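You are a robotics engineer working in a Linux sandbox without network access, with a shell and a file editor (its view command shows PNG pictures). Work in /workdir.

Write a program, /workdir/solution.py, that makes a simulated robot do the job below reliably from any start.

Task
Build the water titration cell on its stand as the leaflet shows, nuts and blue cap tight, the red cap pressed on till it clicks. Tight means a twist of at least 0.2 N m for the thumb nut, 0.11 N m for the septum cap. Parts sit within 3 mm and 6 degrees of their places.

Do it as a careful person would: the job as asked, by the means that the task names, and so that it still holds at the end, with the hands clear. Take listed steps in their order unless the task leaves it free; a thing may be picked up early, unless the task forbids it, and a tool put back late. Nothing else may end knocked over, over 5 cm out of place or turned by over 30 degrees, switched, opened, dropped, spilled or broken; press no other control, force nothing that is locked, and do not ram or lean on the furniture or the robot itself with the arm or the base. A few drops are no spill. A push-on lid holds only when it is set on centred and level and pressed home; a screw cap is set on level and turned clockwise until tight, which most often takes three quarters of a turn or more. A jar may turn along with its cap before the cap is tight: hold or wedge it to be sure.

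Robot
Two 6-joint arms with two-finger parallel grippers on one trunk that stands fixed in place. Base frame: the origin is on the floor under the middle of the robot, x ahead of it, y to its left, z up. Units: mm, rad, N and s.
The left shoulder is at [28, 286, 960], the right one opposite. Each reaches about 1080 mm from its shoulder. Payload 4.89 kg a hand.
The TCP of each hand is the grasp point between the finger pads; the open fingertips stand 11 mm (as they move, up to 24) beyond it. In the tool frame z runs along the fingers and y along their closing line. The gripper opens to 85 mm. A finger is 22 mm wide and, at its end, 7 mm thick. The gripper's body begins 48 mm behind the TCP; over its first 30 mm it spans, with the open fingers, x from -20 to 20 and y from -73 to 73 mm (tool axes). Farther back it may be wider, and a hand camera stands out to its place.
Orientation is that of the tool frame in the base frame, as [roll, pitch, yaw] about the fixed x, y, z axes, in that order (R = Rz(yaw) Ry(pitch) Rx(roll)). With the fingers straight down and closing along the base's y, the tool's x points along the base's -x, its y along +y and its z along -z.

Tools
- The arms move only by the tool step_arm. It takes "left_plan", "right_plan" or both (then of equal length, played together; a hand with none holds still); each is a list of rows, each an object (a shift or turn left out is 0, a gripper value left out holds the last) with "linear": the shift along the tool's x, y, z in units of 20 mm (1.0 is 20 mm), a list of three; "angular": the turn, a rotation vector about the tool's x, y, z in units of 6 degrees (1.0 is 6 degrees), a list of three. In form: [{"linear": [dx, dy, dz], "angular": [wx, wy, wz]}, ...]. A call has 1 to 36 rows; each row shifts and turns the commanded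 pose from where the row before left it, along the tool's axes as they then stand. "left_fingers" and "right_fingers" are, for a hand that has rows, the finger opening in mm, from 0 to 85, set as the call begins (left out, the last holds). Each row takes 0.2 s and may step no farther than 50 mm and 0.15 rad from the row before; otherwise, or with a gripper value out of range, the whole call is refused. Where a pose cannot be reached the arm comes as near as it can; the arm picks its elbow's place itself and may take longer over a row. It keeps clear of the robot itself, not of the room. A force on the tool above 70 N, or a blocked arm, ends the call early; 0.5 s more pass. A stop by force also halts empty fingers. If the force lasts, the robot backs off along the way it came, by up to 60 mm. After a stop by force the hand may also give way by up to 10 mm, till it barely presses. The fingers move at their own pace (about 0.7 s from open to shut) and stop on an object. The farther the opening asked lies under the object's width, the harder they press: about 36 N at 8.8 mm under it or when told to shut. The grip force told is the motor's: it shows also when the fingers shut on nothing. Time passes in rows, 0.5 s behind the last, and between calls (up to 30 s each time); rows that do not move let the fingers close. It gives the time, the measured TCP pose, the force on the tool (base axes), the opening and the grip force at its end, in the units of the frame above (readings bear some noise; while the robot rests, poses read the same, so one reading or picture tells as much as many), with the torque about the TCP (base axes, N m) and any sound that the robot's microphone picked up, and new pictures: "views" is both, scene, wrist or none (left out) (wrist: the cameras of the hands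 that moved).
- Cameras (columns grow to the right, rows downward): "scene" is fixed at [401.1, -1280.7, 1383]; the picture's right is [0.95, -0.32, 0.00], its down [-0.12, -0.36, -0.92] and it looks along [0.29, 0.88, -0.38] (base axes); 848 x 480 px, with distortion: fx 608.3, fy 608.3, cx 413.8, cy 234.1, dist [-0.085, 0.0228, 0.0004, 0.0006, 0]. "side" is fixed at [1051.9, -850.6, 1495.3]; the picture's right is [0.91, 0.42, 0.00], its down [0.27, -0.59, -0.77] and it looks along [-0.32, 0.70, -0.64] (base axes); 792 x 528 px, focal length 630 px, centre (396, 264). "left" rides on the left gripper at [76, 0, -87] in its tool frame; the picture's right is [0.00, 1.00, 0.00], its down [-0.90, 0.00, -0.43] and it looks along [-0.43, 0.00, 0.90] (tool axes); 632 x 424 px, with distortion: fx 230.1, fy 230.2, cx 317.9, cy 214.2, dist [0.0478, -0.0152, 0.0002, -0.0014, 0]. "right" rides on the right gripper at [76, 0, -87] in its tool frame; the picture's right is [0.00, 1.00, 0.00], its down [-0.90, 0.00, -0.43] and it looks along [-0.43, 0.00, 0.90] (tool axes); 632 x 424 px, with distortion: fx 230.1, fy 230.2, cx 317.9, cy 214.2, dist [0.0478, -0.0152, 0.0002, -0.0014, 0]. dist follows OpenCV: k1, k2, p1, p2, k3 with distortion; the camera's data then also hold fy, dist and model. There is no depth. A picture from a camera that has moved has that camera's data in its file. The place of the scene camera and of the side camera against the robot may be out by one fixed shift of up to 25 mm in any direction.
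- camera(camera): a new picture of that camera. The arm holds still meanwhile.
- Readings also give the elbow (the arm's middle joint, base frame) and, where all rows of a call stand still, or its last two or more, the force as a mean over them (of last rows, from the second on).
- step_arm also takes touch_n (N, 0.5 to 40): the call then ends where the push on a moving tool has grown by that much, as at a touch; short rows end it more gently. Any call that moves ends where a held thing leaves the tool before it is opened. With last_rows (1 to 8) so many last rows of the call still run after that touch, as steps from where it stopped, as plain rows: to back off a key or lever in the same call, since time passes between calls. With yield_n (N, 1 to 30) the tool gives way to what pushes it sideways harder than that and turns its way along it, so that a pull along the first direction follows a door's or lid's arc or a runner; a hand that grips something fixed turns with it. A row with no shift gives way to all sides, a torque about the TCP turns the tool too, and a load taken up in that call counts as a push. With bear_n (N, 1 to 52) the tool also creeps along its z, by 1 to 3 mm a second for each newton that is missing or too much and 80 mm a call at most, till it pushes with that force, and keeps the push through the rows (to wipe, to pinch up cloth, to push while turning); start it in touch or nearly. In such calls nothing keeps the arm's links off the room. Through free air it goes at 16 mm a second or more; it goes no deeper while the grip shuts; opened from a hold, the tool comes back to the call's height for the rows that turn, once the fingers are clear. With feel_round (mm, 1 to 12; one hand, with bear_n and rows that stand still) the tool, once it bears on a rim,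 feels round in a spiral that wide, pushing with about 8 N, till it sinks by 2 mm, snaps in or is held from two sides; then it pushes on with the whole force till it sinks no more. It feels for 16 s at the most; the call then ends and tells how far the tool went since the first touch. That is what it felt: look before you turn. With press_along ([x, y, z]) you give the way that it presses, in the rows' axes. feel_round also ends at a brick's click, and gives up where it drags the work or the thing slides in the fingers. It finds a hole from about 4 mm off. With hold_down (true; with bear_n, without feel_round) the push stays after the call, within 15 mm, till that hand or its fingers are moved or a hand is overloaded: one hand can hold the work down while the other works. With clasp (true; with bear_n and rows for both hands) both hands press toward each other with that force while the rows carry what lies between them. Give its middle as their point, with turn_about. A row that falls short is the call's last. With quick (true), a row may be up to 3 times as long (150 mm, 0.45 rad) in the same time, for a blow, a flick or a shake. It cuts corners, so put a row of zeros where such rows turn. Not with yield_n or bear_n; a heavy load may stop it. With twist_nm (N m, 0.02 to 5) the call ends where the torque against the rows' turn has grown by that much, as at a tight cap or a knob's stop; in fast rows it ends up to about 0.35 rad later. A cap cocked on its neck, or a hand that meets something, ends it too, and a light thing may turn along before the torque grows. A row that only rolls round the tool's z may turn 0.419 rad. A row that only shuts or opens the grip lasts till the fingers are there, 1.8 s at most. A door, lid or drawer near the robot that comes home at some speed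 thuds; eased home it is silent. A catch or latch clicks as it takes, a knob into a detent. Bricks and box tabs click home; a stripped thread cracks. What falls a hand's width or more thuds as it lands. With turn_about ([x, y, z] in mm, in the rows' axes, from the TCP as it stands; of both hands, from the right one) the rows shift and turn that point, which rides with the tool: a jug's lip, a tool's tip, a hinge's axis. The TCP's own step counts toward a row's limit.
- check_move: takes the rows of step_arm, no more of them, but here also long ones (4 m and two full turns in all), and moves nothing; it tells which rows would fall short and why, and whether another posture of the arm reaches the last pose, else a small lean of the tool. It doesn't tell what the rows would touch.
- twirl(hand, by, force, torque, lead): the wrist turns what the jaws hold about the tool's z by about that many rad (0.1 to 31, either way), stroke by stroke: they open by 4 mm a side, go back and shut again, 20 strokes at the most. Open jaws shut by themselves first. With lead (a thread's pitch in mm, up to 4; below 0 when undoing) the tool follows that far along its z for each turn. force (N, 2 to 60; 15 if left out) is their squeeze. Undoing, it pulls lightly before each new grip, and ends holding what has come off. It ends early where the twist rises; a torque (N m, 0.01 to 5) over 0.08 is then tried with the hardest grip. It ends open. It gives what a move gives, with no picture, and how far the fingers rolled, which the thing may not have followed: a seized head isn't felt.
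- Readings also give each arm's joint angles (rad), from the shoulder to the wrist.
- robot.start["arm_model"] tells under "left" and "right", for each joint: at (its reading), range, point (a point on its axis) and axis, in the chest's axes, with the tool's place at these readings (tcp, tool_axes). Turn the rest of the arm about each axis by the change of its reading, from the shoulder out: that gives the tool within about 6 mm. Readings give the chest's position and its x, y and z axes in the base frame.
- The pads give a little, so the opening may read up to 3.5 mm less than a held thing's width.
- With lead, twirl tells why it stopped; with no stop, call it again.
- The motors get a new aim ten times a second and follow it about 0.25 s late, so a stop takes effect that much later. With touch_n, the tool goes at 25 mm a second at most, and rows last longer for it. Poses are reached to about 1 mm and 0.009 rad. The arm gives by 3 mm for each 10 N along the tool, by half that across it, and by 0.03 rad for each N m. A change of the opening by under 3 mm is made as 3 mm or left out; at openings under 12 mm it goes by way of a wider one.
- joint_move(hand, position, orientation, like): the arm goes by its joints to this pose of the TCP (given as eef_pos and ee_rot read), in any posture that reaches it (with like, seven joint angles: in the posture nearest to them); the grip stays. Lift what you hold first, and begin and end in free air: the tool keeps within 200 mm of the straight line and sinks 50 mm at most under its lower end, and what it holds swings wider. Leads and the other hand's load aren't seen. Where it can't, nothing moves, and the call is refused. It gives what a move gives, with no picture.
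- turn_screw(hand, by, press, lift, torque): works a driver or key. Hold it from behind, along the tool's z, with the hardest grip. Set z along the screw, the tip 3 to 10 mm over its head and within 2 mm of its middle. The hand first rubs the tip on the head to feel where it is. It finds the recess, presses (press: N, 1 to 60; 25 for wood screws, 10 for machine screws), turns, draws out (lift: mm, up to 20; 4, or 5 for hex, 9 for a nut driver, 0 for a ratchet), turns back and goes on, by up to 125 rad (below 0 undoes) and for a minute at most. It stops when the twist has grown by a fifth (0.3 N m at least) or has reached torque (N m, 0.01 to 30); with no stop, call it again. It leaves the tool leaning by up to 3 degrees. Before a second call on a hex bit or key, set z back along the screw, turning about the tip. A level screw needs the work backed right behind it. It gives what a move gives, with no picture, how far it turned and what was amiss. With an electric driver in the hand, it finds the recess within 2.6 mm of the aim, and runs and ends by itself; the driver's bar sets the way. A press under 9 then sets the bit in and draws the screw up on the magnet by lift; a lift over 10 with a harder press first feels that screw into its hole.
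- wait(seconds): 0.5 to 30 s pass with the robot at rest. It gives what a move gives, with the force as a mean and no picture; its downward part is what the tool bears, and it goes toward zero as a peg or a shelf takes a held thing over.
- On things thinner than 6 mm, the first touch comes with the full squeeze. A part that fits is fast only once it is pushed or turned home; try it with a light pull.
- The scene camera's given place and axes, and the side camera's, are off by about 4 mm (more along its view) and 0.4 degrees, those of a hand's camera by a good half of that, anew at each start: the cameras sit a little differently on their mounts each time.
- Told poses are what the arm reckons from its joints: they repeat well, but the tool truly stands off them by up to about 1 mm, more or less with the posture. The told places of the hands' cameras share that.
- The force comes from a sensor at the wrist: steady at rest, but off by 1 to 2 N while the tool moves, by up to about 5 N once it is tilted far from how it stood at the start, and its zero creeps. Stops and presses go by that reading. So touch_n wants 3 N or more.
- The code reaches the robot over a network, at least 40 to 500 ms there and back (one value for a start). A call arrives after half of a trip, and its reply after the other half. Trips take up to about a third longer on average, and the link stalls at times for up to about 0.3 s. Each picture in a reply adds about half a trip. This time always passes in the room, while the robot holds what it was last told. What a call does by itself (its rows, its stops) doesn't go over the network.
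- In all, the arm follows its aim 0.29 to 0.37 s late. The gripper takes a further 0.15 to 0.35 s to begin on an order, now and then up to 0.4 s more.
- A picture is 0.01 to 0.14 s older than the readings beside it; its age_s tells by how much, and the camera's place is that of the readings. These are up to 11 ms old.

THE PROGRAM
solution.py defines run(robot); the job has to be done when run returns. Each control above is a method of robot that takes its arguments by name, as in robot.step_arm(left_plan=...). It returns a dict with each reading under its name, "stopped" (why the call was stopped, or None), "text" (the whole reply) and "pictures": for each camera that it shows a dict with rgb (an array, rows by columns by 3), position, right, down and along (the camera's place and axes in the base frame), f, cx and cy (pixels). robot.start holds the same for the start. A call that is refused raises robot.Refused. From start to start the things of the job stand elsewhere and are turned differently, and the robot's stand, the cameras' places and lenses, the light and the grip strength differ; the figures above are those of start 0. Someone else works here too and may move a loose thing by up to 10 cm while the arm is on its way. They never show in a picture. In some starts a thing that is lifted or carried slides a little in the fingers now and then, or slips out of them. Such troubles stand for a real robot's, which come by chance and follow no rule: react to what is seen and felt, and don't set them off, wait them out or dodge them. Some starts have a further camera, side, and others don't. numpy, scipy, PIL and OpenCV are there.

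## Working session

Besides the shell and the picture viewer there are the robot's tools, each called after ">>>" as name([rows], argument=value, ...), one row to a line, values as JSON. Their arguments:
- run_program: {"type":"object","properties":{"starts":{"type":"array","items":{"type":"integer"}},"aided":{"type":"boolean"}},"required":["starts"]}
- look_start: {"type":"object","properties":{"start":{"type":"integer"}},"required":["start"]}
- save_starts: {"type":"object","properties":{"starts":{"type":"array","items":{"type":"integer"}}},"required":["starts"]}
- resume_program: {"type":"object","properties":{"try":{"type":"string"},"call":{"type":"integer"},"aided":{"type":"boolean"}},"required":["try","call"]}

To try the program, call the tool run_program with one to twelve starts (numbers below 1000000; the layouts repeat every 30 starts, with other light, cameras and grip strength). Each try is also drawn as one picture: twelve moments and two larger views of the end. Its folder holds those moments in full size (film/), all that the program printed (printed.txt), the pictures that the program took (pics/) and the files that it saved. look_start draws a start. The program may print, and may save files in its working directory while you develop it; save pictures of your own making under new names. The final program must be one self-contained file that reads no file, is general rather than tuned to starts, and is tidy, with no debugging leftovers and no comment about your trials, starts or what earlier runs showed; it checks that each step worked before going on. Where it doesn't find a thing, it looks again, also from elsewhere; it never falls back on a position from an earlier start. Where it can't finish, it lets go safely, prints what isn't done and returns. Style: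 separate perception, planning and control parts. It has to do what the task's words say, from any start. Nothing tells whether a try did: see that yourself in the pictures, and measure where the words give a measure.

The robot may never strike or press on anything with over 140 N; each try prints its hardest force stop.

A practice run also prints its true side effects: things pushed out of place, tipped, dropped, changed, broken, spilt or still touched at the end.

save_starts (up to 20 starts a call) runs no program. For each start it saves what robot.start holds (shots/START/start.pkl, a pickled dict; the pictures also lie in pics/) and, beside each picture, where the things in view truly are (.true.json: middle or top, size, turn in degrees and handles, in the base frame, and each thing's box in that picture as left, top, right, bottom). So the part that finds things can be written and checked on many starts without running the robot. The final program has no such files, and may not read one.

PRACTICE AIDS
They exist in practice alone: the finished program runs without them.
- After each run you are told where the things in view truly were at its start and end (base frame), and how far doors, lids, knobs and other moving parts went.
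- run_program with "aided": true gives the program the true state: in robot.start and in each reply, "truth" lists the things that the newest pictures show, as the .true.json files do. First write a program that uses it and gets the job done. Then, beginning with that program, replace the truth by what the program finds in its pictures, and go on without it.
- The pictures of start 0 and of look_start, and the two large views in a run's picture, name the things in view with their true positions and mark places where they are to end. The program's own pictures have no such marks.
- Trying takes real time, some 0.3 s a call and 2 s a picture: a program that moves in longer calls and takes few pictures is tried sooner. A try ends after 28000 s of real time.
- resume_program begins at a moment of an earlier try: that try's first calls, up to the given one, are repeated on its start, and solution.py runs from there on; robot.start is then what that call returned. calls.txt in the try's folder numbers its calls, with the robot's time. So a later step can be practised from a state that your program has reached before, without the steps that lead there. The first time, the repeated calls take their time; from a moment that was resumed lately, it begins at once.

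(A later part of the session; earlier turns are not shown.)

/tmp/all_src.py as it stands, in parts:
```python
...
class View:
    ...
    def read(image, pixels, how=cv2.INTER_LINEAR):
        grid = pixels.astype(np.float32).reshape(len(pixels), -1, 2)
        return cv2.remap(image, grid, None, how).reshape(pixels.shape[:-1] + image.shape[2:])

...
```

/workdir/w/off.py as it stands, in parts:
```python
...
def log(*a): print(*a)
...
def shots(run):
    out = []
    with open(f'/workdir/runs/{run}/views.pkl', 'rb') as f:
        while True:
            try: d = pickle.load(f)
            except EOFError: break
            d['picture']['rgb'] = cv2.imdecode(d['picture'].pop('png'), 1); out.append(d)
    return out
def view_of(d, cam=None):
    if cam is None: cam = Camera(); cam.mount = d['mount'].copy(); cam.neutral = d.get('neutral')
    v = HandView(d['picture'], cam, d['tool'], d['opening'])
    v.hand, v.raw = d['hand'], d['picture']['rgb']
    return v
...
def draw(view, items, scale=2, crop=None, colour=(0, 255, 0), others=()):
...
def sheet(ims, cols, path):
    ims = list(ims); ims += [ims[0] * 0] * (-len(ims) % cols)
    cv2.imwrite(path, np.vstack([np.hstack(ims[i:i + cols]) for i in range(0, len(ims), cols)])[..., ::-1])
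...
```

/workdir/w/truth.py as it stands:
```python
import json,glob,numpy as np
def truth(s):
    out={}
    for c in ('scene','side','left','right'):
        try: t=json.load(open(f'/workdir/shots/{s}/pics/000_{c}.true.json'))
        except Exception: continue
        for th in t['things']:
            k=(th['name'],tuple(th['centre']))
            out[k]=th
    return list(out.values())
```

>>> run_program(starts=[0,8,12,17,22,4], aided=true)

```text
start 0: the program ran to its end; ended at 1809 s after 860 calls; force stops 0; side effects: none; picture: runs/021_start0/film.png
truly, at the start (base frame, mm): titration cell middle [769.0, 54.0, 780.0], turned 117.0 degrees; cell stirrer middle [814.0, -247.0, 745.0], turned -116.0 degrees; seal ring middle [1048.0, 291.0, 744.0], turned 91.0 degrees; cell cover middle [736.0, 237.0, 752.0], turned 3.0 degrees; septum middle [865.0, -424.0, 771.0], turned -105.0 degrees; electrode bush middle [687.0, -181.0, 752.0], turned -177.0 degrees; bored stopper middle [793.0, -457.0, 751.0], turned 2.0 degrees; indicator electrode middle [917.0, -414.0, 794.0], turned -105.0 degrees; drain tube middle [904.0, -459.0, 788.0], turned -105.0 degrees; generator electrode middle [702.0, -257.0, 783.0], turned 89.0 degrees; drying tube middle [997.0, -81.0, 775.0], turned -42.0 degrees; thumb nut middle [876.0, -236.0, 747.0], turned 155.0 degrees; thumb nut middle [773.0, -177.0, 747.0], turned 141.0 degrees; septum cap middle [989.0, -218.0, 750.0], turned -38.0 degrees; drying tube cap middle [712.0, -110.0, 746.0], turned 175.0 degrees; electrode holder middle [899.0, -386.0, 755.0], turned -105.0 degrees
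truly, at the end (base frame, mm):

start 8: the program crashed; ended at 850 s after 375 calls; force stops 0; side effects: kf stopper on the floor; picture: runs/021_start8/film.png
truly, at the start (base frame, mm): titration cell middle [912.0, 288.0, 780.0], turned 113.0 degrees; cell stirrer middle [624.0, 29.0, 745.0], turned -134.0 degrees; seal ring middle [970.0, 479.0, 744.0], turned 110.0 degrees; cell cover middle [742.0, 320.0, 752.0], turned 70.0 degrees; septum middle [816.0, -241.0, 771.0], turned -90.0 degrees; electrode bush middle [938.0, 29.0, 752.0], turned -175.0 degrees; bored stopper middle [880.0, -74.0, 751.0], turned -24.0 degrees; indicator electrode middle [864.0, -218.0, 794.0], turned -90.0 degrees; drain tube middle [863.0, -264.0, 788.0], turned -90.0 degrees; generator electrode middle [635.0, -355.0, 783.0], turned 33.0 degrees; drying tube middle [858.0, -323.0, 775.0], turned 55.0 degrees; thumb nut middle [951.0, 89.0, 747.0], turned -172.0 degrees; thumb nut middle [673.0, 37.0, 747.0], turned -136.0 degrees; septum cap middle [661.0, -140.0, 750.0], turned -164.0 degrees; drying tube cap middle [645.0, -15.0, 746.0], turned -175.0 degrees
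truly, at the end (base frame, mm): titration cell middle [912.0, 288.0, 780.0], turned 113.0 degrees; cell stirrer middle [639.0, 131.0, 745.0], turned -14.0 degrees; seal ring middle [970.0, 479.0, 744.0], turned 110.0 degrees; cell cover middle [742.0, 320.0, 752.0], turned 70.0 degrees; septum middle [806.0, 79.0, 774.0], turned 50.0 degrees; electrode bush middle [758.0, 547.0, 752.0], turned 85.0 degrees; bored stopper middle [346.0, 34.0, 11.0], turned 3.0 degrees; indicator electrode middle [864.0, -218.0, 794.0], turned -90.0 degrees; drain tube middle [863.0, -264.0, 788.0], turned -90.0 degrees; generator electrode middle [635.0, -355.0, 783.0], turned 33.0 degrees; drying tube middle [858.0, -323.0, 775.0], turned 55.0 degrees; thumb nut middle [951.0, 89.0, 747.0], turned -172.0 degrees; thumb nut middle [805.0, 141.0, 778.0], turned -14.0 degrees; septum cap middle [598.0, -177.0, 750.0], turned -158.0 degrees; drying tube cap middle [641.0, -1.0, 746.0], turned -169.0 degrees
Traceback (most recent call last):
  File "solution.py", line 1972, in run
    transfer = job.persist(job.plan, part, step)
  File "solution.py", line 1727, in persist
    return action(*arguments)
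  File "solution.py", line 1763, in plan
    transfer = plan_fitting(self.scene, step, self.hand_costs())
  File "solution.py", line 1320, in plan_fitting
    return plan_transfer(step.kind, pick_site(scene, scene.part_for(step)), seat_site(scene, step), hand_costs, True)
                                                                            ~~~~~~~~~^^^^^^^^^^^^^
  File "solution.py", line 1300, in seat_site
    return Site(poses, scene.clouds(scene.part_for(step), *supports), [part.cloud for part in supports],
                                                                       ^^^^^^^^^^
  File "solution.py", line 865, in cloud
    return apply(self.pose, self.shape.cloud)
  File "solution.py", line 57, in apply
    return np.asarray(points, float) @ T[:3, :3].T + T[:3, 3]
                                       ~^^^^^^^^
TypeError: 'NoneType' object is not subscriptable

start 12: the program crashed; ended at 926 s after 454 calls; force stops 0; side effects: none; picture: runs/021_start12/film.png
truly, at the start (base frame, mm): titration cell middle [681.0, 70.0, 780.0], turned -149.0 degrees; cell stirrer middle [823.0, 198.0, 745.0], turned -125.0 degrees; seal ring middle [788.0, 340.0, 744.0], turned 58.0 degrees; cell cover middle [568.0, 290.0, 752.0], turned -144.0 degrees; septum middle [792.0, -349.0, 771.0], turned -80.0 degrees; electrode bush middle [806.0, -101.0, 752.0], turned 129.0 degrees; bored stopper middle [552.0, -119.0, 751.0], turned 96.0 degrees; indicator electrode middle [835.0, -318.0, 794.0], turned -80.0 degrees; drain tube middle [842.0, -364.0, 788.0], turned -80.0 degrees; generator electrode middle [704.0, -400.0, 783.0], turned -119.0 degrees; drying tube middle [592.0, -301.0, 775.0], turned 1.0 degrees; thumb nut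 middle [552.0, -46.0, 747.0], turned -28.0 degrees; thumb nut middle [510.0, 72.0, 747.0], turned -102.0 degrees; septum cap middle [518.0, -216.0, 750.0], turned 119.0 degrees; drying tube cap middle [579.0, -387.0, 746.0], turned -144.0 degrees; electrode holder middle [808.0, -300.0, 755.0], turned -80.0 degrees
truly, at the end (base frame, mm): 
Traceback (most recent call last):
  File "solution.py", line 1972, in run
    transfer = job.persist(job.plan, part, step)
  File "solution.py", line 1727, in persist
    return action(*arguments)
  File "solution.py", line 1763, in plan
    transfer = plan_fitting(self.scene, step, self.hand_costs())
  File "solution.py", line 1320, in plan_fitting
    return plan_transfer(step.kind, pick_site(scene, scene.part_for(step)), seat_site(scene, step), hand_costs, True)
                                                                            ~~~~~~~~~^^^^^^^^^^^^^
  File "solution.py", line 1300, in seat_site
    return Site(poses, scene.clouds(scene.part_for(step), *supports), [part.cloud for part in supports],
                                                                       ^^^^^^^^^^
  File "solution.py", line 865, in cloud
    return apply(self.pose, self.shape.cloud)
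  File "solution.py", line 57, in apply
    return np.asarray(points, float) @ T[:3, :3].T + T[:3, 3]
                                       ~^^^^^^^^
TypeError: 'NoneType' object is not subscriptable

start 17: the program ran to its end; ended at 1550 s after 750 calls; force stops 0; side effects: none; picture: runs/021_start17/film.png
truly, at the start (base frame, mm): titration cell middle [965.0, 39.0, 780.0], turned -97.0 degrees; cell stirrer middle [907.0, -175.0, 745.0], turned -87.0 degrees; seal ring middle [909.0, 330.0, 744.0], turned 132.0 degrees; cell cover middle [728.0, 334.0, 752.0], turned -84.0 degrees; septum middle [935.0, -351.0, 771.0], turned -88.0 degrees; electrode bush middle [664.0, -9.0, 752.0], turned 25.0 degrees; bored stopper middle [724.0, -242.0, 751.0], turned 112.0 degrees; indicator electrode middle [983.0, -327.0, 794.0], turned -88.0 degrees; drain tube middle [983.0, -373.0, 788.0], turned -88.0 degrees; generator electrode middle [635.0, -396.0, 783.0], turned -59.0 degrees; drying tube middle [921.0, -61.0, 775.0], turned -43.0 degrees; thumb nut middle [710.0, -126.0, 747.0], turned -131.0 degrees; thumb nut middle [759.0, -420.0, 747.0], turned -44.0 degrees; septum cap middle [617.0, -128.0, 750.0], turned 180.0 degrees; drying tube cap middle [640.0, -337.0, 746.0], turned 10.0 degrees
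truly, at the end (base frame, mm): titration cell middle [975.0, 61.0, 781.0], turned -85.0 degrees; cell stirrer middle [923.0, -94.0, 745.0], turned 131.0 degrees; seal ring middle [895.0, 184.0, 744.0], turned 120.0 degrees; cell cover middle [796.0, 236.0, 756.0], turned -84.0 degrees; septum middle [934.0, -305.0, 774.0], turned -110.0 degrees; electrode bush middle [177.0, -15.0, 56.0], turned 43.0 degrees; bored stopper middle [711.0, -503.0, 750.0], turned 163.0 degrees; indicator electrode middle [669.0, 153.0, 746.0], turned -67.0 degrees; drain tube middle [906.0, -211.0, 745.0], turned -61.0 degrees; generator electrode middle [790.0, -389.0, 783.0], turned 126.0 degrees; drying tube middle [957.0, -3.0, 751.0], turned 26.0 degrees; thumb nut middle [710.0, -126.0, 747.0], turned -131.0 degrees; thumb nut middle [825.0, -183.0, 747.0], turned -137.0 degrees; septum cap middle [725.0, -270.0, 750.0], turned 76.0 degrees; drying tube cap middle [850.0, -510.0, 746.0], turned 108.0 degrees

start 22: the program crashed; ended at 1705 s after 758 calls; force stops 0; side effects: none; picture: runs/021_start22/film.png
truly, at the start (base frame, mm): titration cell middle [867.0, 201.0, 780.0], turned -137.0 degrees; cell stirrer middle [904.0, 96.0, 745.0], turned 72.0 degrees; seal ring middle [971.0, 365.0, 744.0], turned 77.0 degrees; cell cover middle [660.0, 361.0, 752.0], turned -41.0 degrees; septum middle [766.0, -291.0, 771.0], turned -90.0 degrees; electrode bush middle [773.0, -129.0, 752.0], turned -117.0 degrees; bored stopper middle [712.0, -160.0, 751.0], turned -36.0 degrees; indicator electrode middle [814.0, -268.0, 794.0], turned -90.0 degrees; drain tube middle [813.0, -314.0, 788.0], turned -90.0 degrees; generator electrode middle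 [640.0, 44.0, 783.0], turned -146.0 degrees; drying tube middle [854.0, -401.0, 775.0], turned 42.0 degrees; thumb nut middle [789.0, -103.0, 747.0], turned -39.0 degrees; thumb nut middle [973.0, -278.0, 747.0], turned 164.0 degrees; septum cap middle [641.0, -25.0, 750.0], turned -87.0 degrees; drying tube cap middle [920.0, -56.0, 746.0], turned 164.0 degrees; electrode holder middle [790.0, -245.0, 755.0], turned -90.0 degrees
truly, at the end (base frame, mm): 
Traceback (most recent call last):
  File "solution.py", line 1972, in run
    transfer = job.persist(job.plan, part, step)
  File "solution.py", line 1727, in persist
    return action(*arguments)
  File "solution.py", line 1763, in plan
    transfer = plan_fitting(self.scene, step, self.hand_costs())
  File "solution.py", line 1320, in plan_fitting
    return plan_transfer(step.kind, pick_site(scene, scene.part_for(step)), seat_site(scene, step), hand_costs, True)
                                                                            ~~~~~~~~~^^^^^^^^^^^^^
  File "solution.py", line 1300, in seat_site
    return Site(poses, scene.clouds(scene.part_for(step), *supports), [part.cloud for part in supports],
                                                                       ^^^^^^^^^^
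  File "solution.py", line 865, in cloud
    return apply(self.pose, self.shape.cloud)
  File "solution.py", line 57, in apply
    return np.asarray(points, float) @ T[:3, :3].T + T[:3, 3]
                                       ~^^^^^^^^
TypeError: 'NoneType' object is not subscriptable

start 4: the program crashed; ended at 655 s after 289 calls; force stops 0; side effects: kf bush on the floor; picture: runs/021_start4/film.png
truly, at the start (base frame, mm): titration cell middle [827.0, 87.0, 780.0], turned 67.0 degrees; cell stirrer middle [586.0, -216.0, 745.0], turned 78.0 degrees; seal ring middle [821.0, 283.0, 744.0], turned 160.0 degrees; cell cover middle [564.0, 232.0, 752.0], turned -39.0 degrees; septum middle [694.0, -334.0, 771.0], turned -98.0 degrees; electrode bush middle [614.0, 0.0, 752.0], turned -34.0 degrees; bored stopper middle [623.0, -104.0, 751.0], turned 75.0 degrees; indicator electrode middle [744.0, -318.0, 794.0], turned -98.0 degrees; drain tube middle [737.0, -364.0, 788.0], turned -98.0 degrees; generator electrode middle [697.0, -448.0, 783.0], turned -125.0 degrees; drying tube middle [495.0, -278.0, 775.0], turned 54.0 degrees; thumb nut middle [904.0, -226.0, 747.0], turned 63.0 degrees; thumb nut middle [592.0, -429.0, 747.0], turned -75.0 degrees; septum cap middle [596.0, -280.0, 750.0], turned 24.0 degrees; drying tube cap middle [521.0, -72.0, 746.0], turned -106.0 degrees
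truly, at the end (base frame, mm): 
Traceback (most recent call last):
  File "solution.py", line 1972, in run
    transfer = job.persist(job.plan, part, step)
  File "solution.py", line 1727, in persist
    return action(*arguments)
  File "solution.py", line 1763, in plan
    transfer = plan_fitting(self.scene, step, self.hand_costs())
  File "solution.py", line 1320, in plan_fitting
    return plan_transfer(step.kind, pick_site(scene, scene.part_for(step)), seat_site(scene, step), hand_costs, True)
                                                                            ~~~~~~~~~^^^^^^^^^^^^^
  File "solution.py", line 1300, in seat_site
    return Site(poses, scene.clouds(scene.part_for(step), *supports), [part.cloud for part in supports],
                                                                       ^^^^^^^^^^
  File "solution.py", line 865, in cloud
    return apply(self.pose, self.shape.cloud)
  File "solution.py", line 57, in apply
    return np.asarray(points, float) @ T[:3, :3].T + T[:3, 3]
                                       ~^^^^^^^^
TypeError: 'NoneType' object is not subscriptable
```

```bash
cd /workdir/runs && for s in 0 4 8 12 17 22; do echo "== $s"; grep -E "DROP|LANDED|FAILED|TROUBLE|STAGE|READY" 021_start$s/log.txt | sed -E 's/ +/ /g; s/\.0//g; s/\. / /g; s/ call [0-9]+//' | awk '/^DROP/{printf "\n%s", $0; next} {printf " | %s", $0}' | sed -E 's/LANDED [a-z ]+ found/found/; s/READY [a-z ]+/ok/' | cut -c1-420; echo; done
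```

```text
== 0

DROP red cap from [ 712 -110 835.] | found [ 704 -120 746.] 0 true [([703, -120, 746], 0)] shot 13 | ok
DROP nut from [ 910 -133 907.] | found [830 334 752.] 90 true [([1022, -37, 752], 90), ([773, -177, 747], 0)] shot 34 | STAGE nut left 5.8 [781.25 400.15 740 ] -0 1 [38, 52] 25.5 | TROUBLE the fingers met something above the nut | STAGE nut left 6.2 [781.25 400.15 740 ] -0 1 [46, 45] 25.5 | TROUBLE the nut is not in the jaws | FAILED nut the nut is not in the jaws
DROP blue cap from [ 952 -161 889.] | found [1054 -58 750.] 180 true [] shot 51 | TROUBLE there is no way to grip the blue cap | TROUBLE there is no way to grip the blue cap | FAILED blue cap there is no way to grip the blue cap
DROP stopper from [ 823 -394 884.] | found [ 795 -407 751.] 180 true [] shot 58 | STAGE stopper right 6 [ 757.53 -5684 755.5 ] -1 0 [45, 45] 19 | STAGE stopper right 4.8 [ 750.23 -559.81 740 ] 0.2 1 [41, 38] 19 | ok
DROP bush from [ 757 -161 892.] | found [ 742 -102 752.] 180 true [] shot 67 | STAGE bush right 5.8 [ 698.61 -448.46 757 ] -1 0 [45, 45] 22 | STAGE bush right 5.2 [ 690.36 -439.75 740 ] 0.1 1 [52, 30] 22 | TROUBLE the bush is not where it was | STAGE bush right 5 [ 690.36 -439.75 740 ] 0.1 1 [38, 45] 22 | ok
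DROP septum from [ 884 -281 885.] | found [ 711 -130 771.] 0 true [] shot 88 | ok
DROP stirrer from [ 815 -246 833.] | found [ 757 -235 745.] 90 true [] shot 92 | ok
DROP drain from [ 906 -379 919.] | found [ 912 -250 745.] 87 true [] shot 96 | STAGE drain right 4 [ 824.22 -353.76 748.5 ] 0.1 0.1 [22, 22] 12 | ok
DROP indicator from [ 924 -336 926.] | found [ 890 -270 746.] 88 true [] shot 104 | ok| STAGE drying tube left 3.1 [785.76 405.98 756.71] 0 0 [0, 0] 22 | STAGE drying tube left 4.9 [901.21 3703 740 ] 0 1 [37, 52] 22
DROP drying tube from [937 220 924.] | found [950 277 751.] 90 true [] shot 124 | STAGE drying tube left 2.1 [9364 373.53 757.12] -0 -0 [0, 0] 22 | STAGE drying tube left 4.1 [9364 373.53 757.25] -0 -0 [0, 0] 706152936461976 | TROUBLE the fingers met something above the drying tube | STAGE drying tube left 4.1 [9364 373.53 757.13] -0 -0 [0, 0] 703248949712321 | TROUBLE the fingers met something above the drying tube 
DROP red cap from [820 -88 928.] | FAILED red cap the red cap cannot be found | FAILED nut the nut is not where it was | TROUBLE there is no way to grip the blue cap | TROUBLE there is no way to grip the blue cap | FAILED blue cap there is no way to grip the blue cap
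DROP generator from [ 702 -258 871.] | found [ 744 -292 753.] 85 true [] shot 185 | STAGE generator right 7.2 [ 690.52 -289.75 740 ] 0.1 1 [47, 38] 28 | TROUBLE the right arm did not get through: stopped in row 6 (right hand): the held thing left the tool; the commanded pose is now the measured one | STAGE generator right 3.2 [ 723.24 -317.47 756.47] 0.1 0.1 [0, 0] 21 | STAGE generator right 4.7 [ 690.52 -289.75 740 
DROP seal ring from [1013 170 899.] | found [985 89 744.] 0 true [] shot 198 | ok
DROP cover from [728 232 906.] | found [740 211 752.] 0 true [] shot 202 | ok
DROP cell from [793 31 907.] | FAILED cell the cell cannot be found

== 4

DROP red cap from [521 -73 872.] | found [573 -58 752.] 90 true [([573, -58, 752], 90)] shot 13 | STAGE red cap left 10.1 [540.46 90.78 740 ] 0 1 [45, 45] 23 | ok
DROP nut from [846 -96 889.] | found [839 -66 748.] 0 true [] shot 18 | ok
DROP blue cap from [ 595 -281 874.] | found [ 617 -277 750.] 0 true [] shot 22 | ok
DROP stopper from [ 623 -104 838.] | found [490 -75 749.] 78 true [] shot 34 | STAGE stopper right 4.8 [539.75 -89.22 740 ] 0.2 1 [40, 38] 19 | ok
DROP bush from [614 -0 877.] | FAILED bush the bush cannot be found
DROP septum from [ 720 -197 888.] | found [ 719 -141 747.] 0 true [] shot 60 | ok
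DROP stirrer from [ 586 -215 869.] | found [ 624 -183 744.] 90 true [] shot 64 | ok
DROP drain from [ 740 -288 920.] | found [ 713 -185 745.] 87 true [] shot 68 | TROUBLE there is no way to grip the drain | TROUBLE there is no way to grip the drain | FAILED drain there is no way to grip the drain

== 8

DROP red cap from [644 -15 835.] | found [643 0 746.] 0 true [([643, 1, 746], 0)] shot 13 | ok
DROP nut from [739 64 886.] | FAILED nut the nut cannot be found | FAILED blue cap the blue cap is not where it was
DROP stopper from [870 -54 907.] | found [856 -75 749.] 78 true [([856, -73, 750], 90)] shot 39 | STAGE stopper right 7.8 [6503 157.71 752.8 ] 0.2 0.2 [0, 0] 19 | STAGE stopper left 4.7 [639.51 159.94 740 ] 0.2 1 [42, 38] 19 | TROUBLE the left arm did not get through: stopped in row 5 (left hand): the held thing left the tool; the commanded pose is now the measured one | TROUBLE the stopper cannot be found | FAILED s
DROP bush from [887 38 858.] | found [1078 292 752.] 180 true [([1078, 292, 752], 180)] shot 76 | STAGE bush left 6.7 [767.42 558.87 757 ] -1 0 [45, 45] 22 | STAGE bush left 5.7 [759.35 549.99 740 ] 0.1 1 [44, 38] 22 | ok
DROP septum from [836 -96 889.] | found [807 78 771.] 0 true [([806, 79, 774], 55)] shot 93 | ok
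DROP stirrer from [647 31 871.] | found [653 22 745.] 90 true [([653, 22, 745], 135)] shot 97 | STAGE stirrer left 6.3 [651.61 126.78 750.5 ] -0 -0 [0, 0] 2500980899737915 | ok

== 12

DROP red cap from [ 682 -283 920.] | found [ 737 -238 746.] 0 true [([736, -238, 746], 0)] shot 13 | ok
DROP nut from [626 -27 888.] | found [821 199 748.] 0 true [([674, -18, 773], 0), ([510, 72, 747], 0)] shot 34 | ok
DROP blue cap from [ 539 -202 879.] | found [ 607 -154 750.] 180 true [([607, -154, 750], 180)] shot 38 | STAGE blue cap right 5.6 [ 756.47 -567.64 760 ] -1 0 [45, 45] 28 | STAGE blue cap right 5.1 [ 750 -560.35 740 ] -0 1 [46, 45] 28 | ok
DROP stopper from [ 553 -119 839.] | found [ 569 -117 749.] 78 true [] shot 47 | STAGE stopper right 4.7 [540.39 -80.18 740 ] 0.2 1 [40, 38] 19 | ok
DROP bush from [777 -99 841.] | FAILED bush the bush cannot be found
DROP septum from [ 760 -199 904.] | found [ 682 -490 747.] 180 true [] shot 81 | STAGE septum right 8.6 [ 6049 -565.91 754.5 ] -1 0 [52, 38] 17 | TROUBLE the septum is not where it was | STAGE septum right 8.6 [ 6049 -565.91 754.5 ] -1 0 [52, 38] 17 | ok| TROUBLE the stirrer cannot be found | TROUBLE the stirrer cannot be found | FAILED stirrer the stirrer cannot be found
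DROP drain from [ 830 -326 915.] | found [ 716 -230 745.] 87 true [] shot 133 | STAGE drain right 8.5 [ 870.87 -591.68 748.5 ] 0.1 0.1 [22, 22] 12 | ok

== 17

DROP red cap from [ 701 -293 895.] | found [ 719 -278 752.] 90 true [([719, -279, 752], 90)] shot 13 | STAGE red cap right 2.5 [ 853.78 -513.88 757.5 ] 0 0 [0, 0] 23 | STAGE red cap right 5.9 [ 8496 -509.42 740 ] -0 1 [38, 52] 23 | ok
DROP nut from [ 806 -361 883.] | found [ 795 -350 748.] 0 true [([710, -126, 747], 0), ([795, -351, 747], 0)] shot 22 | ok
DROP blue cap from [ 653 -109 884.] | found [ 656 -235 750.] 0 true [([655, -236, 750], 0)] shot 26 | ok
DROP stopper from [ 762 -183 889.] | found [ 792 -328 749.] 79 true [([791, -329, 750], 90)] shot 38 | STAGE stopper right 4.9 [ 736.36 -517.17 753.14] 0.2 0.2 [0, 0] 24.47197766106774 | STAGE stopper right 5.7 [ 7296 -509.19 740 ] 0.2 1 [50, 30] 19 | TROUBLE the stopper is not where it was | STAGE stopper right 5.7 [ 7296 -509.19 740 ] 0.2 1 [49, 30] 19 | ok
DROP bush from [699 -10 885.] | found [ 700 -127 751.] 83 true [([177, -15, 56], 76)] shot 102 | STAGE roll bush left | TROUBLE the bush is not where it was | STAGE bush right 6.6 [650.56 -34.46 7557] 0.1 0.1 [0, 0] 22 | TROUBLE the bush is not where it was | FAILED bush the bush is not where it was
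DROP septum from [ 935 -350 872.] | found [ 934 -304 771.] 0 true [([934, -305, 774], 40)] shot 119 | ok
DROP stirrer from [ 877 -114 900.] | found [924 -93 744.] 90 true [([923, -94, 745], 45)] shot 123 | ok
DROP drain from [ 916 -196 934.] | found [ 898 -194 745.] 87 true [([900, -195, 745], 87)] shot 127 | ok
DROP indicator from [ 945 -214 935.] | found [1007 -175 746.] 88 true [([1011, -174, 746], 87)] shot 131 | STAGE indicator right 4.5 [719.65 140.25 750.52] 0 0 [15, 15] 8 | ok| TROUBLE there is no way to grip the drying tube | TROUBLE there is no way to grip the drying tube | FAILED drying tube there is no way to grip the drying tube
DROP red cap from [ 872 -444 887.] | found [ 884 -401 751.] 89 true [([884, -402, 752], 90)] shot 142 | STAGE red cap right 7.4 [ 8496 -509.42 740 ] 0 1 [51, 38] 23 | ok
DROP nut from [ 873 -181 894.] | found [ 825 -182 748.] 0 true [] shot 147 | ok
DROP blue cap from [ 706 -193 889.] | found [ 699 -236 750.] 180 true [] shot 151 | STAGE blue cap right 5.5 [ 737.22 -275.17 760 ] -1 0 [45, 45] 28 | STAGE blue cap right 5.1 [ 729.52 -269.19 740 ] 0 1 [45, 45] 28 | ok
DROP generator from [ 794 -235 946.] | found [ 794 -249 753.] 86 true [([794, -252, 753], 87)] shot 160 | STAGE generator right 9.7 [ 789.29 -389.31 740 ] 0.1 1 [41, 45] 28 | ok
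DROP seal ring from [906 257 900.] | found [895 186 744.] 0 true [([894, 185, 744], 0)] shot 165 | ok
DROP cover from [800 239 896.] | found [796 238 752.] 0 true [([796, 236, 756], 4)] shot 169 | ok
DROP cell from [932 25 907.] | FAILED cell the cell cannot be found

== 22

DROP red cap from [875 -13 919.] | found [988 241 746.] 0 true [([988, 241, 746], 0)] shot 21 | ok
DROP nut from [ 972 -277 872.] | found [ 754 -338 748.] 0 true [] shot 25 | TROUBLE there is no way to grip the nut | ok
DROP blue cap from [667 -11 885.] | found [695 -97 750.] 0 true [] shot 40 | ok
DROP stopper from [ 713 -160 840.] | found [ 731 -138 751.] 180 true [] shot 44 | STAGE stopper right 6.6 [ 598.56 -196.16 755.5 ] -1 0 [45, 45] 19 | STAGE stopper right 4.9 [ 5906 -189.18 740 ] 0.2 1 [41, 38] 19 | ok| TROUBLE there is no way to grip the bush | TROUBLE there is no way to grip the bush | FAILED bush there is no way to grip the bush | STAGE roll septum left | TROUBLE the septum is not where it was | FA
DROP stirrer from [850 52 873.] | found [ 720 -127 744.] 90 true [] shot 122 | ok
DROP drain from [ 812 -281 914.] | FAILED drain the drain cannot be found
DROP indicator from [ 822 -155 936.] | found [912 -53 746.] 87 true [] shot 147 | STAGE indicator right 3.6 [ 744.44 -495.9 749.99] 0.1 0.1 [8, 8] 8 | ok
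DROP drying tube from [ 865 -329 911.] | found [ 853 -369 751.] 93 true [] shot 155 | STAGE drying tube right 5.1 [ 859.73 -459.51 740 ] -0 1 [55, 38] 22 | ok
DROP red cap from [974 241 872.] | found [973 244 746.] 0 true [] shot 168 | ok
DROP nut from [1000 -237 881.] | found [955 -4 748.] 0 true [] shot 172 | ok
DROP blue cap from [712 -70 885.] | FAILED blue cap the blue cap cannot be found
DROP generator from [640 45 908.] | found [552 214 753.] 87 true [] shot 205 | STAGE generator left 5.5 [590.5 170.82 740 ] 0.1 1 [49, 38] 28 | ok
DROP seal ring from [961 325 900.] | found [945 369 744.] 0 true [] shot 210 | ok
DROP cover from [724 276 893.] | FAILED cover the cover cannot be found
```

```bash
cd /workdir/runs && for r in 021_start0 021_start8 020_start12; do echo == $r; grep -B7 -A2 "held thing left" $r/log.txt | grep -v "^TROUBLE" | head -11 | cut -c1-190; done; grep -l "held thing left" */log.txt; ls 021_start0
```

```text
== 021_start0
   #705 1471s r [ 771.5 -321.8  815.9] off [-0.5  0.3  0.4] F [-0.7 -2.3  1.9] T [ 0.2  -0.2  -0.18] w 37.7 0.1 {'touch_n': 6}  
   #706 1472s r [ 772.9 -323.   815.6] off [0.2 0.3 1. ] F [-1.8 -2.1  1.5] T [ 0.2  -0.28 -0.25] w 37.7 0.0 {'touch_n': 6}  
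   #707 1475s r [ 772.9 -323.7  770.8] off [ 0.2 -0.4  0.7] F [-1.5 -3.1  1.8] T [ 0.29 -0.29 -0.29] w 37.7 0.0 {'touch_n': 4}  
   #708 1476s r [ 772.1 -323.3  770.7] off [-0.  -0.7  0.3] F [-1.1 -2.4  1.5] T [ 0.23 -0.22 -0.21] w 37.7 0.1 {'touch_n': 6}  
   #709 1478s r [ 772.  -323.1  767.1] off [-0.1 -0.5  0.3] F [-1.9 -1.5  1.9] T [ 0.12 -0.33 -0.2 ] w 37.7 0.1 {'touch_n': 3}  
   #710 1480s r [ 772.3 -322.3  767.4] off [0.2 0.3 0.6] F [-2.  -2.   1.7] T [ 0.22 -0.32 -0.27] w 28.1 36.5 {'fingers': 0.0}  
   #711 1482s r [ 772.2 -322.5  781.9] off [0.1 0.1 0.1] F [-1.8 -2.6  1.2] T [ 0.22 -0.28 -0.26] w 28.1 36.2   
   #712 1484s r [ 778.5 -316.8  916. ] off [ 97.  -26.7  66.3] F [-1.8 -2.2  1.6] T [ 0.27 -0.29 -0.17] w 0.0 28.2  stopped in row 6 (right hand): the held thing left the tool 
   #713 1486s r [ 778.7 -316.9  915.8] off [ 0.2 -0.1 -0.2] F [-1.3 -2.2  1.6] T [ 0.28 -0.26 -0.16] w 0.0 29.1   
   #714 1488s r [ 778.7 -316.9  915.8] off [ 0.2 -0.1 -0.2] F [-1.3 -2.3  1.6] T [ 0.25 -0.24 -0.13] w 4.1 0.0 {'fingers': 4.0}  
== 021_start8
   seen stopper [-1.06  0.06  0.92] 0.58
   #160 390s l [625.9 164.2 811.9] off [0.1 0.1 0.6] F [-1.   0.2  2. ] T [0.02 0.07 0.07] w 28.8 0.1 {'touch_n': 6}  
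   #161 392s l [626.4 164.2 770.3] off [0.6 0.1 0.1] F [-0.7  0.3  2. ] T [-0.01  0.15  0.04] w 28.8 0.1 {'touch_n': 4}  
   #162 394s l [625.5 163.5 771.1] off [ 0.6 -0.4  0.4] F [-1.1  0.3  1.9] T [0.   0.08 0.04] w 28.8 0.1 {'touch_n': 6}  
   #163 395s l [625.7 163.4 766.1] off [ 0.8 -0.5 -0.2] F [-0.5  0.2  1.9] T [-0.01  0.13  0.07] w 28.8 0.1 {'touch_n': 3}  
   #164 398s l [625.6 163.5 766. ] off [ 0.7 -0.4 -0.3] F [-0.8  0.2  2.2] T [-0.03  0.15  0.05] w 18.5 32.8 {'fingers': 0.0}  
   #165 399s l [625.6 163.6 781.6] off [ 0.7 -0.3  0.3] F [-1.2  0.2  1.5] T [-0.02  0.07  0.01] w 18.5 32.7   
   #166 401s l [649.6 158.6 892.2] off [-3.6  2.4 99.1] F [-0.9  0.2  0.8] T [-0.04 -0.02  0.05] w 0.0 26.5  stopped in row 5 (left hand): the held thing left the tool ['heard: thud']
   #167 403s l [649.6 158.6 892.2] off [0. 0. 0.] F [-0.9  0.3  1.2] T [-0.03  0.    0.05] w 0.0 26.0   ['heard: thud']
   #168 405s l [649.6 158.6 892.2] off [0. 0. 0.] F [-0.9  0.3  1.2] T [ 0.   -0.01  0.05] w 4.1 0.1 {'fingers': 4.0}  
== 020_start12
   shot 13
   seen seal ring [0.14 0.17 0.  ] 0.92
   #42 108s l [789.  288.6 813.6] off [-0.3  0.1 -0.9] F [-0.3 -0.8 -0.4] T [ 0.12 -0.04  0.03] w 17.6 0.0 {'touch_n': 6}  
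   #43 110s l [788.8 288.6 771.6] off [-0.5  0.1 -0.8] F [-0.4 -0.1  0.4] T [ 0.01 -0.05  0.02] w 17.6 0.0 {'touch_n': 4}  
   #44 112s l [788.8 288.3 767.5] off [-0.5 -0.2 -0.7] F [-0.1 -0.2  0.3] T [0.02 0.01 0.02] w 17.6 0.1 {'touch_n': 3}  
   #45 114s l [788.8 288.3 767.5] off [-0.5 -0.2 -0.7] F [-0.2 -0.1  0.3] T [-0.03 -0.01  0.02] w 7.2 32.4 {'fingers': 0.0}  
   #46 116s l [788.7 288.5 781.8] off [-0.6 -0.  -1.4] F [-0.8 -0.3 -1.1] T [ 0.05 -0.12  0.01] w 7.2 32.2   
   #47 119s l [760.8  22.3 926.1] off [ 66.7 147.   25.6] F [ 0.   0.3 -0.6] T [-0.03  0.01  0.  ] w 0.0 23.5  stopped in row 12 (left hand): the held thing left the tool ['heard: thud']
   #48 121s l [760.8  22.4 925.7] off [ 0.   0.1 -0.4] F [ 0.2  0.1 -0.8] T [-0.02  0.02  0.  ] w 0.0 23.5   
   #49 123s l [760.9  22.4 926.7] off [0.1 0.1 0.6] F [-0.1  0.1 -0.8] T [-0.04  0.02  0.  ] w 4.0 0.0 {'fingers': 4.0}  
016_start0/log.txt
019_start0/log.txt
020_start12/log.txt
020_start13/log.txt
020_start18/log.txt
021_start0/log.txt
021_start8/log.txt
calls.txt
film
film.png
log.txt
pics
printed.txt
solution.py
state.txt
views.pkl
```

```bash
cd /workdir/runs && for r in 016_start0 019_start0 020_start13 020_start18; do echo == $r; grep -E "PLAN|STAGE|held thing left" $r/log.txt | grep -v "^TROUBLE" | grep -B1 "held thing" | cut -c1-190;  grep -B2 "held thing left" $r/log.txt | grep -v "^TROUBLE" | head -2 | cut -c1-150; done; grep -c "^PLAN\|^STAGE" 01[4-9]*/log.txt 020*/log.txt | awk -F: '{s+=$2} END{print s}'
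```

```text
== 016_start0
   #108 236s r [904.2  -5.  901.6] off [ 0.1  2.6 -0.1] F [-1.6 -1.1  1.5] T [ 0.04 -0.29 -0.04] w 0.0 29.0 {'bear_n': 4, 'twist_nm': 0.32, 'press_along': [0.31, 0.0, 0.95], 'fingers': 0.0} 
stopped in row 11 (right hand): the held thing left the tool; the commanded pose is now the measured one
  stroke 1 z 901.7 turned -89.85039959581684 Tz -0.04
   #107 232s r [902.7  -4.7 899.8] off [ 0.6 -0.1 -1.9] F [-0.6 -0.2 -0.1] T [ 0.05 -0.12 -0.01] w 32.8 0.0 {'fingers': 33.0}  
== 019_start0
PLAN stopper right 2.4 tilt 0 hold [ 0.    0.   37.58] 29
   #657 1528s r [ 856.9 -157.8  933.7] off [  6.8 -57.   -3.2] F [-0.4 -0.7  0.5] T [ 0.12 -0.06  0.01] w 0.0 28.9  stopped in row 15 (right hand): the held thing left the tool ['heard: thud
   #655 1523s r [ 793.  -457.9  777.9] off [-0.5  0.1  0.4] F [-0.6 -1.   0.7] T [ 0.17 -0.09  0.01] w 18.3 35.9 {'fingers': 0.0}  
   #656 1524s r [ 793.  -458.1  792.5] off [-0.5 -0.1  0. ] F [ 0.4 -0.3  0.4] T [0.02 0.06 0.  ] w 18.3 35.2   
== 020_start13
PLAN generator right 5.4 tilt [15, 15] hold [-0.14  0.   91.93] 38
   #835 1643s r [840.7  90.9 922.9] off [ 1.1  2.  17.3] F [-0.2 -1.5  1.7] T [0.13 0.06 0.03] w 0.0 0.0  stopped in row 7 (right hand): the held thing left the tool 
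   #834 1640s r [842.1  92.2 922.9] off [ 0.1  1.  35.7] F [-5.8 -2.2 53.8] T [ 0.1  -0.01 -0.04] w 0.0 8.3   
   TOP harder -0.2 [-5.84 -2.31 53.7 ] False
== 020_start18
PLAN generator right 4.1 tilt [8, 8] hold [-4.3   0.   90.51] 38
   #743 1590s r [846.5  -6.8 924.9] off [ 1.9  0.4 16.1] F [-1.3 -0.4  3.5] T [-0.03  0.   -0.03] w 6.4 0.0  stopped in row 7 (right hand): the held thing left the tool 
--
STAGE drying tube right 5.0 [ 760.18 -480.    740.  ] 0.0 1.0 [38, 52] 22
   #916 1912s r [ 736.3 -203.5  814.3] off [-0.1  0.1  0.4] F [-0.3  0.7  0.7] T [-0.06 -0.07  0.  ] w 0.0 26.2  stopped in row 3 (right hand): the held thing left the tool 
   #742 1588s r [847.   -4.7 923.3] off [ 1.1  4.2 33.1] F [-1.2  6.1 54.1] T [ 0.05  0.13 -0.08] w 8.3 14.9   
   TOP harder 0.4 [-0.53  5.39 53.44] False
259
```

```bash
cd /workdir/w && cat > t33.py <<'E'
from off import *
import re
# pictures of the failed searches: nearest views to the drop place
def pics(run, kind, nth=0, count=3):
    L=open(f'/workdir/runs/{run}/log.txt').read().split('\n'); D={d['n']:d for d in shots(run)}
    i=[k for k,l in enumerate(L) if l.startswith('DROP '+kind)][nth]
    ns=[int(l.split()[1]) for l in L[i:] if l.startswith('   shot')][:count]
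    return [draw(view_of(D[n]),[],1) for n in ns]
ims=[]
for a in sys.argv[1:]:
    r,k,n,j=a.split(':'); ims.append(pics('021_start'+r,k,int(n),int(j)+1)[-1])
sheet(ims,3,'a.png')
E
python3 t33.py "0:red cap:1:1" 0:cell:0:1 12:bush:0:1 17:cell:0:1 22:drain:0:1 "22:blue cap:1:1" 22:cover:0:1 8:nut:0:1 4:drain:0:1
```

```text
(no output)
```

View /workdir/w/a.png

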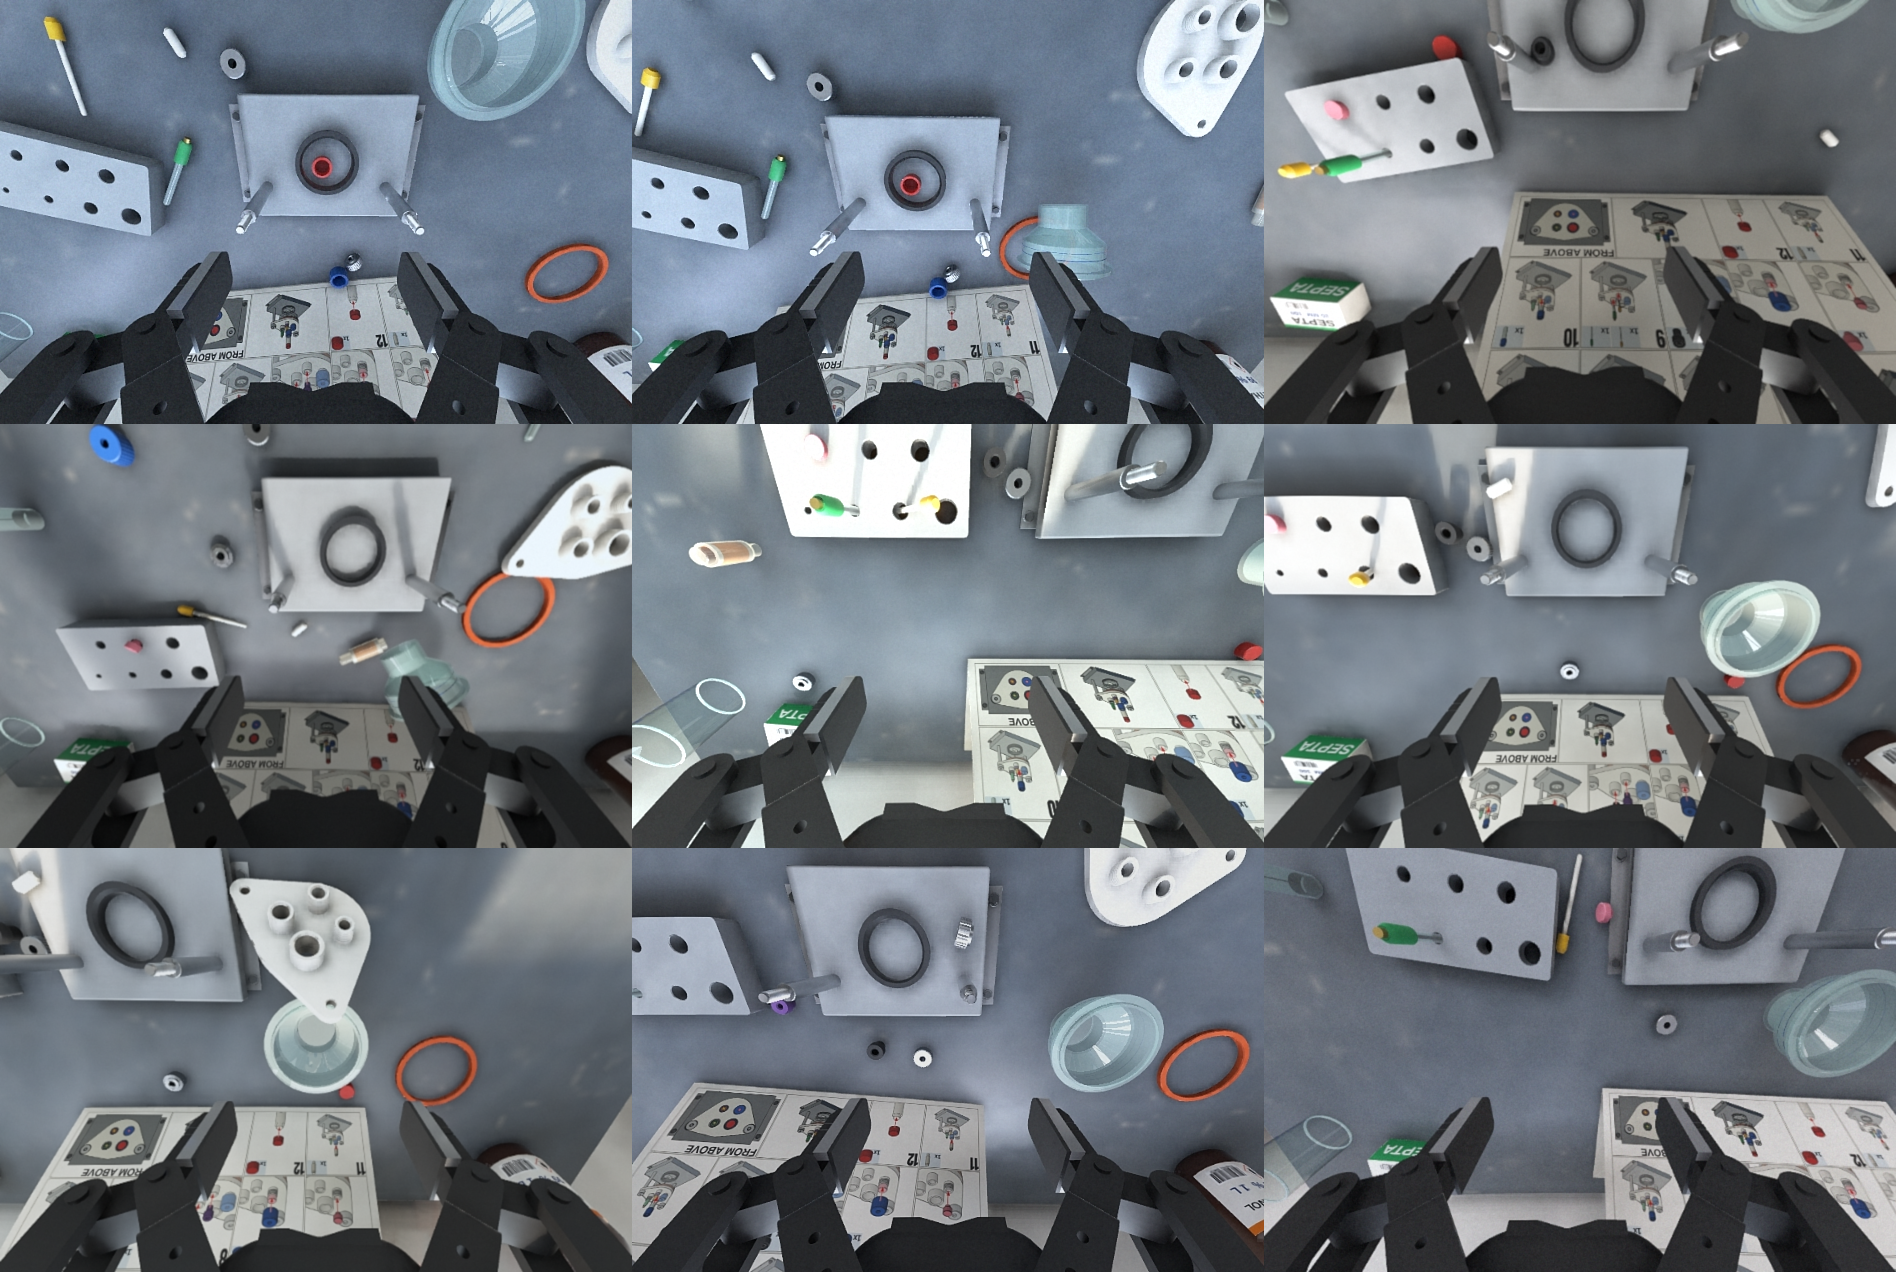

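```bash
cd /workdir/runs && grep -n -A60 "LANDED drying tube" 021_start0/log.txt | grep -v "^[0-9]*-   locate" | sed -n '14,48p' | cut -c1-170
```

```text
669-   #512 1089s l [885.5 368.8 798.9] off [-0.3  0.2  0.2] F [ 0.3 -0.1  0.1] T [ 0.05 -0.01  0.03] w 21.5 35.2   
670-   #513 1093s l [886.1 368.5 767.6] off [ 0.6 -0.3  5.9] F [ 0.4 -0.1  0.8] T [0.02 0.03 0.04] w 21.5 35.8 {'touch_n': 3} stopped in row 15 (left hand): touch 
671-   #514 1094s l [886.  368.5 767.6] off [-0.1  0.   5.9] F [0.2 0.  1.4] T [0.   0.03 0.03] w 21.5 35.6 {'touch_n': 3} stopped in row 3 (left hand): touch 
672-   #515 1096s l [886.  368.5 767.6] off [0. 0. 0.] F [ 0.3 -0.1  0.8] T [0.01 0.   0.03] w 28.1 0.0 {'fingers': 28.0}  
673-   #516 1098s l [885.7 368.3 812.4] off [-0.3 -0.2 -0.2] F [ 0.2  0.  -0. ] T [0.   0.02 0.04] w 28.1 0.0   
674-   #517 1100s l [912.2 336.3 953.4] off [-0.4  0.3  0.4] F [-0.2 -0.1  0.6] T [ 0.02 -0.03  0.02] w 84.7 0.0 {'fingers': 85.0}  
675-   shot 126
676-   #519 1103s l [944.4 364.2 952.3] off [-0.2 -0.1 -0.7] F [ 0.1 -0.4  0.5] T [ 0.08 -0.02  0.03] w 84.7 0.0 {'fingers': 85.0}  
677-   shot 127
678-   #521 1105s l [912.9 404.3 953.8] off [0.2 0.3 0.8] F [ 0.4 -0.   0. ] T [0.02 0.02 0.02] w 84.7 0.1 {'fingers': 85.0}  
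679-   shot 128
682-STAGE drying tube left 4.1 [936.04 373.53 757.25] -0.0 -0.0 [0, 0] 70.06152936461976
683-   #523 1113s l [885.5 371.3 802. ] off [ 0.1 -0.2 -0.3] F [ 0.4 -0.2  0.5] T [-0.01 -0.03  0.03] w 80.0 0.0 {'fingers': 80.06}  
684-   shot 129
685-   seen drying tube [-0.08  0.19 -0.18] 0.4
686-   #525 1115s l [883.6 372.3 802. ] off [0.5 0.6 0. ] F [-0.1 -0.1  0.7] T [ 0.04 -0.06  0.04] w 80.0 0.0 {'touch_n': 6}  
687-   #526 1116s l [884.7 371.8 802. ] off [0.1 0.  0.1] F [-0.1 -0.1  0.8] T [ 0.03 -0.04  0.03] w 80.0 0.0 {'touch_n': 6}  
688-   #527 1119s l [885.  371.6 768.6] off [ 0.4 -0.2  7.3] F [-0.1 -0.4  2.7] T [0.06 0.   0.02] w 80.0 0.7 {'touch_n': 4} stopped in row 9 (left hand): touch 
689-   #528 1121s l [885.2 372.  768.2] off [0.2 0.4 6.9] F [-0.3 -0.5  2.9] T [ 0.05 -0.13  0.02] w 80.0 0.4 {'touch_n': 4} stopped in row 5 (left hand): touch 
690-TROUBLE the fingers met something above the drying tube
691-   #529 1122s l [884.5 371.6 768.5] off [-0.7 -0.4  0.3] F [ 0.  -0.4  3.1] T [ 0.07 -0.16  0.04] w 80.3 1.3   
692-   #530 1124s l [884.5 371.9 767.6] off [-0.7 -0.1 -0.6] F [ 0.  -0.   1.4] T [-0.05 -0.01  0.03] w 84.4 0.0 {'fingers': 84.3}  
693-   #531 1126s l [884.5 371.8 812.2] off [-0.7 -0.2 -1. ] F [ 0.3 -0.1  0.2] T [0.04 0.01 0.  ] w 84.4 0.1   
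694-   #532 1130s l [897.5 338.5 953.6] off [1.  0.1 0.6] F [0.1 0.2 0.2] T [0.   0.   0.02] w 84.4 0.0 {'fingers': 85.0}  
695-   shot 130
696-   #534 1133s l [944.4 367.9 952. ] off [-0.5 -0.1 -1. ] F [-0.3 -0.2  0.7] T [ 0.04 -0.08  0.04] w 84.4 0.1 {'fingers': 85.0}  
697-   shot 131
698-   #536 1135s l [896.6 406.3 953.6] off [ 0.  -0.1  0.6] F [ 0.2 -0.2  0.2] T [0.12 0.07 0.03] w 84.4 0.0 {'fingers': 85.0}  
699-   shot 132
702-STAGE drying tube left 4.1 [936.04 373.53 757.13] -0.0 -0.0 [0, 0] 70.03248949712321
703-   #538 1143s l [883.8 371.8 802.3] off [-0.   0.2 -0.1] F [ 0.5 -0.1  0.1] T [ 0.07 -0.02  0.05] w 80.3 0.1 {'fingers': 80.03}  
704-   shot 133
705-   seen drying tube [ 0.9  -0.17 -0.21] 0.39
706-   #540 1145s l [881.6 371.3 802.1] off [-0.6 -0.4 -0.2] F [ 0.  -0.1  0.1] T [ 0.01 -0.01  0.05] w 80.3 0.0 {'touch_n': 6}  
707-   #541 1146s l [884.2 372.5 802.3] off [-0.3 -0.2 -0.1] F [ 0.   0.1 -0.1] T [-0.01 -0.02  0.03] w 80.3 0.0 {'touch_n': 6}  
```

```bash
cd /workdir/w && grep -n -B1 "seen drying tube" ../runs/021_start0/log.txt ../runs/021_start22/log.txt | grep -v "^--" | paste - - | awk '{print $1,$3,$NF}' ; python3 show.py 021_start0:116,120,125,129 -r 70 -s 3 -c 4 -z 60 -p -k "drying tube"
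```

```text
../runs/021_start0/log.txt-594- 116 0.36
../runs/021_start0/log.txt-618- 120 0.58
../runs/021_start0/log.txt-633- 121 0.62
../runs/021_start0/log.txt-660- 125 0.65
../runs/021_start0/log.txt-684- 129 0.4
../runs/021_start0/log.txt-704- 133 0.39
../runs/021_start22/log.txt-603- 152 0.77
../runs/021_start22/log.txt-627- 156 0.56
```

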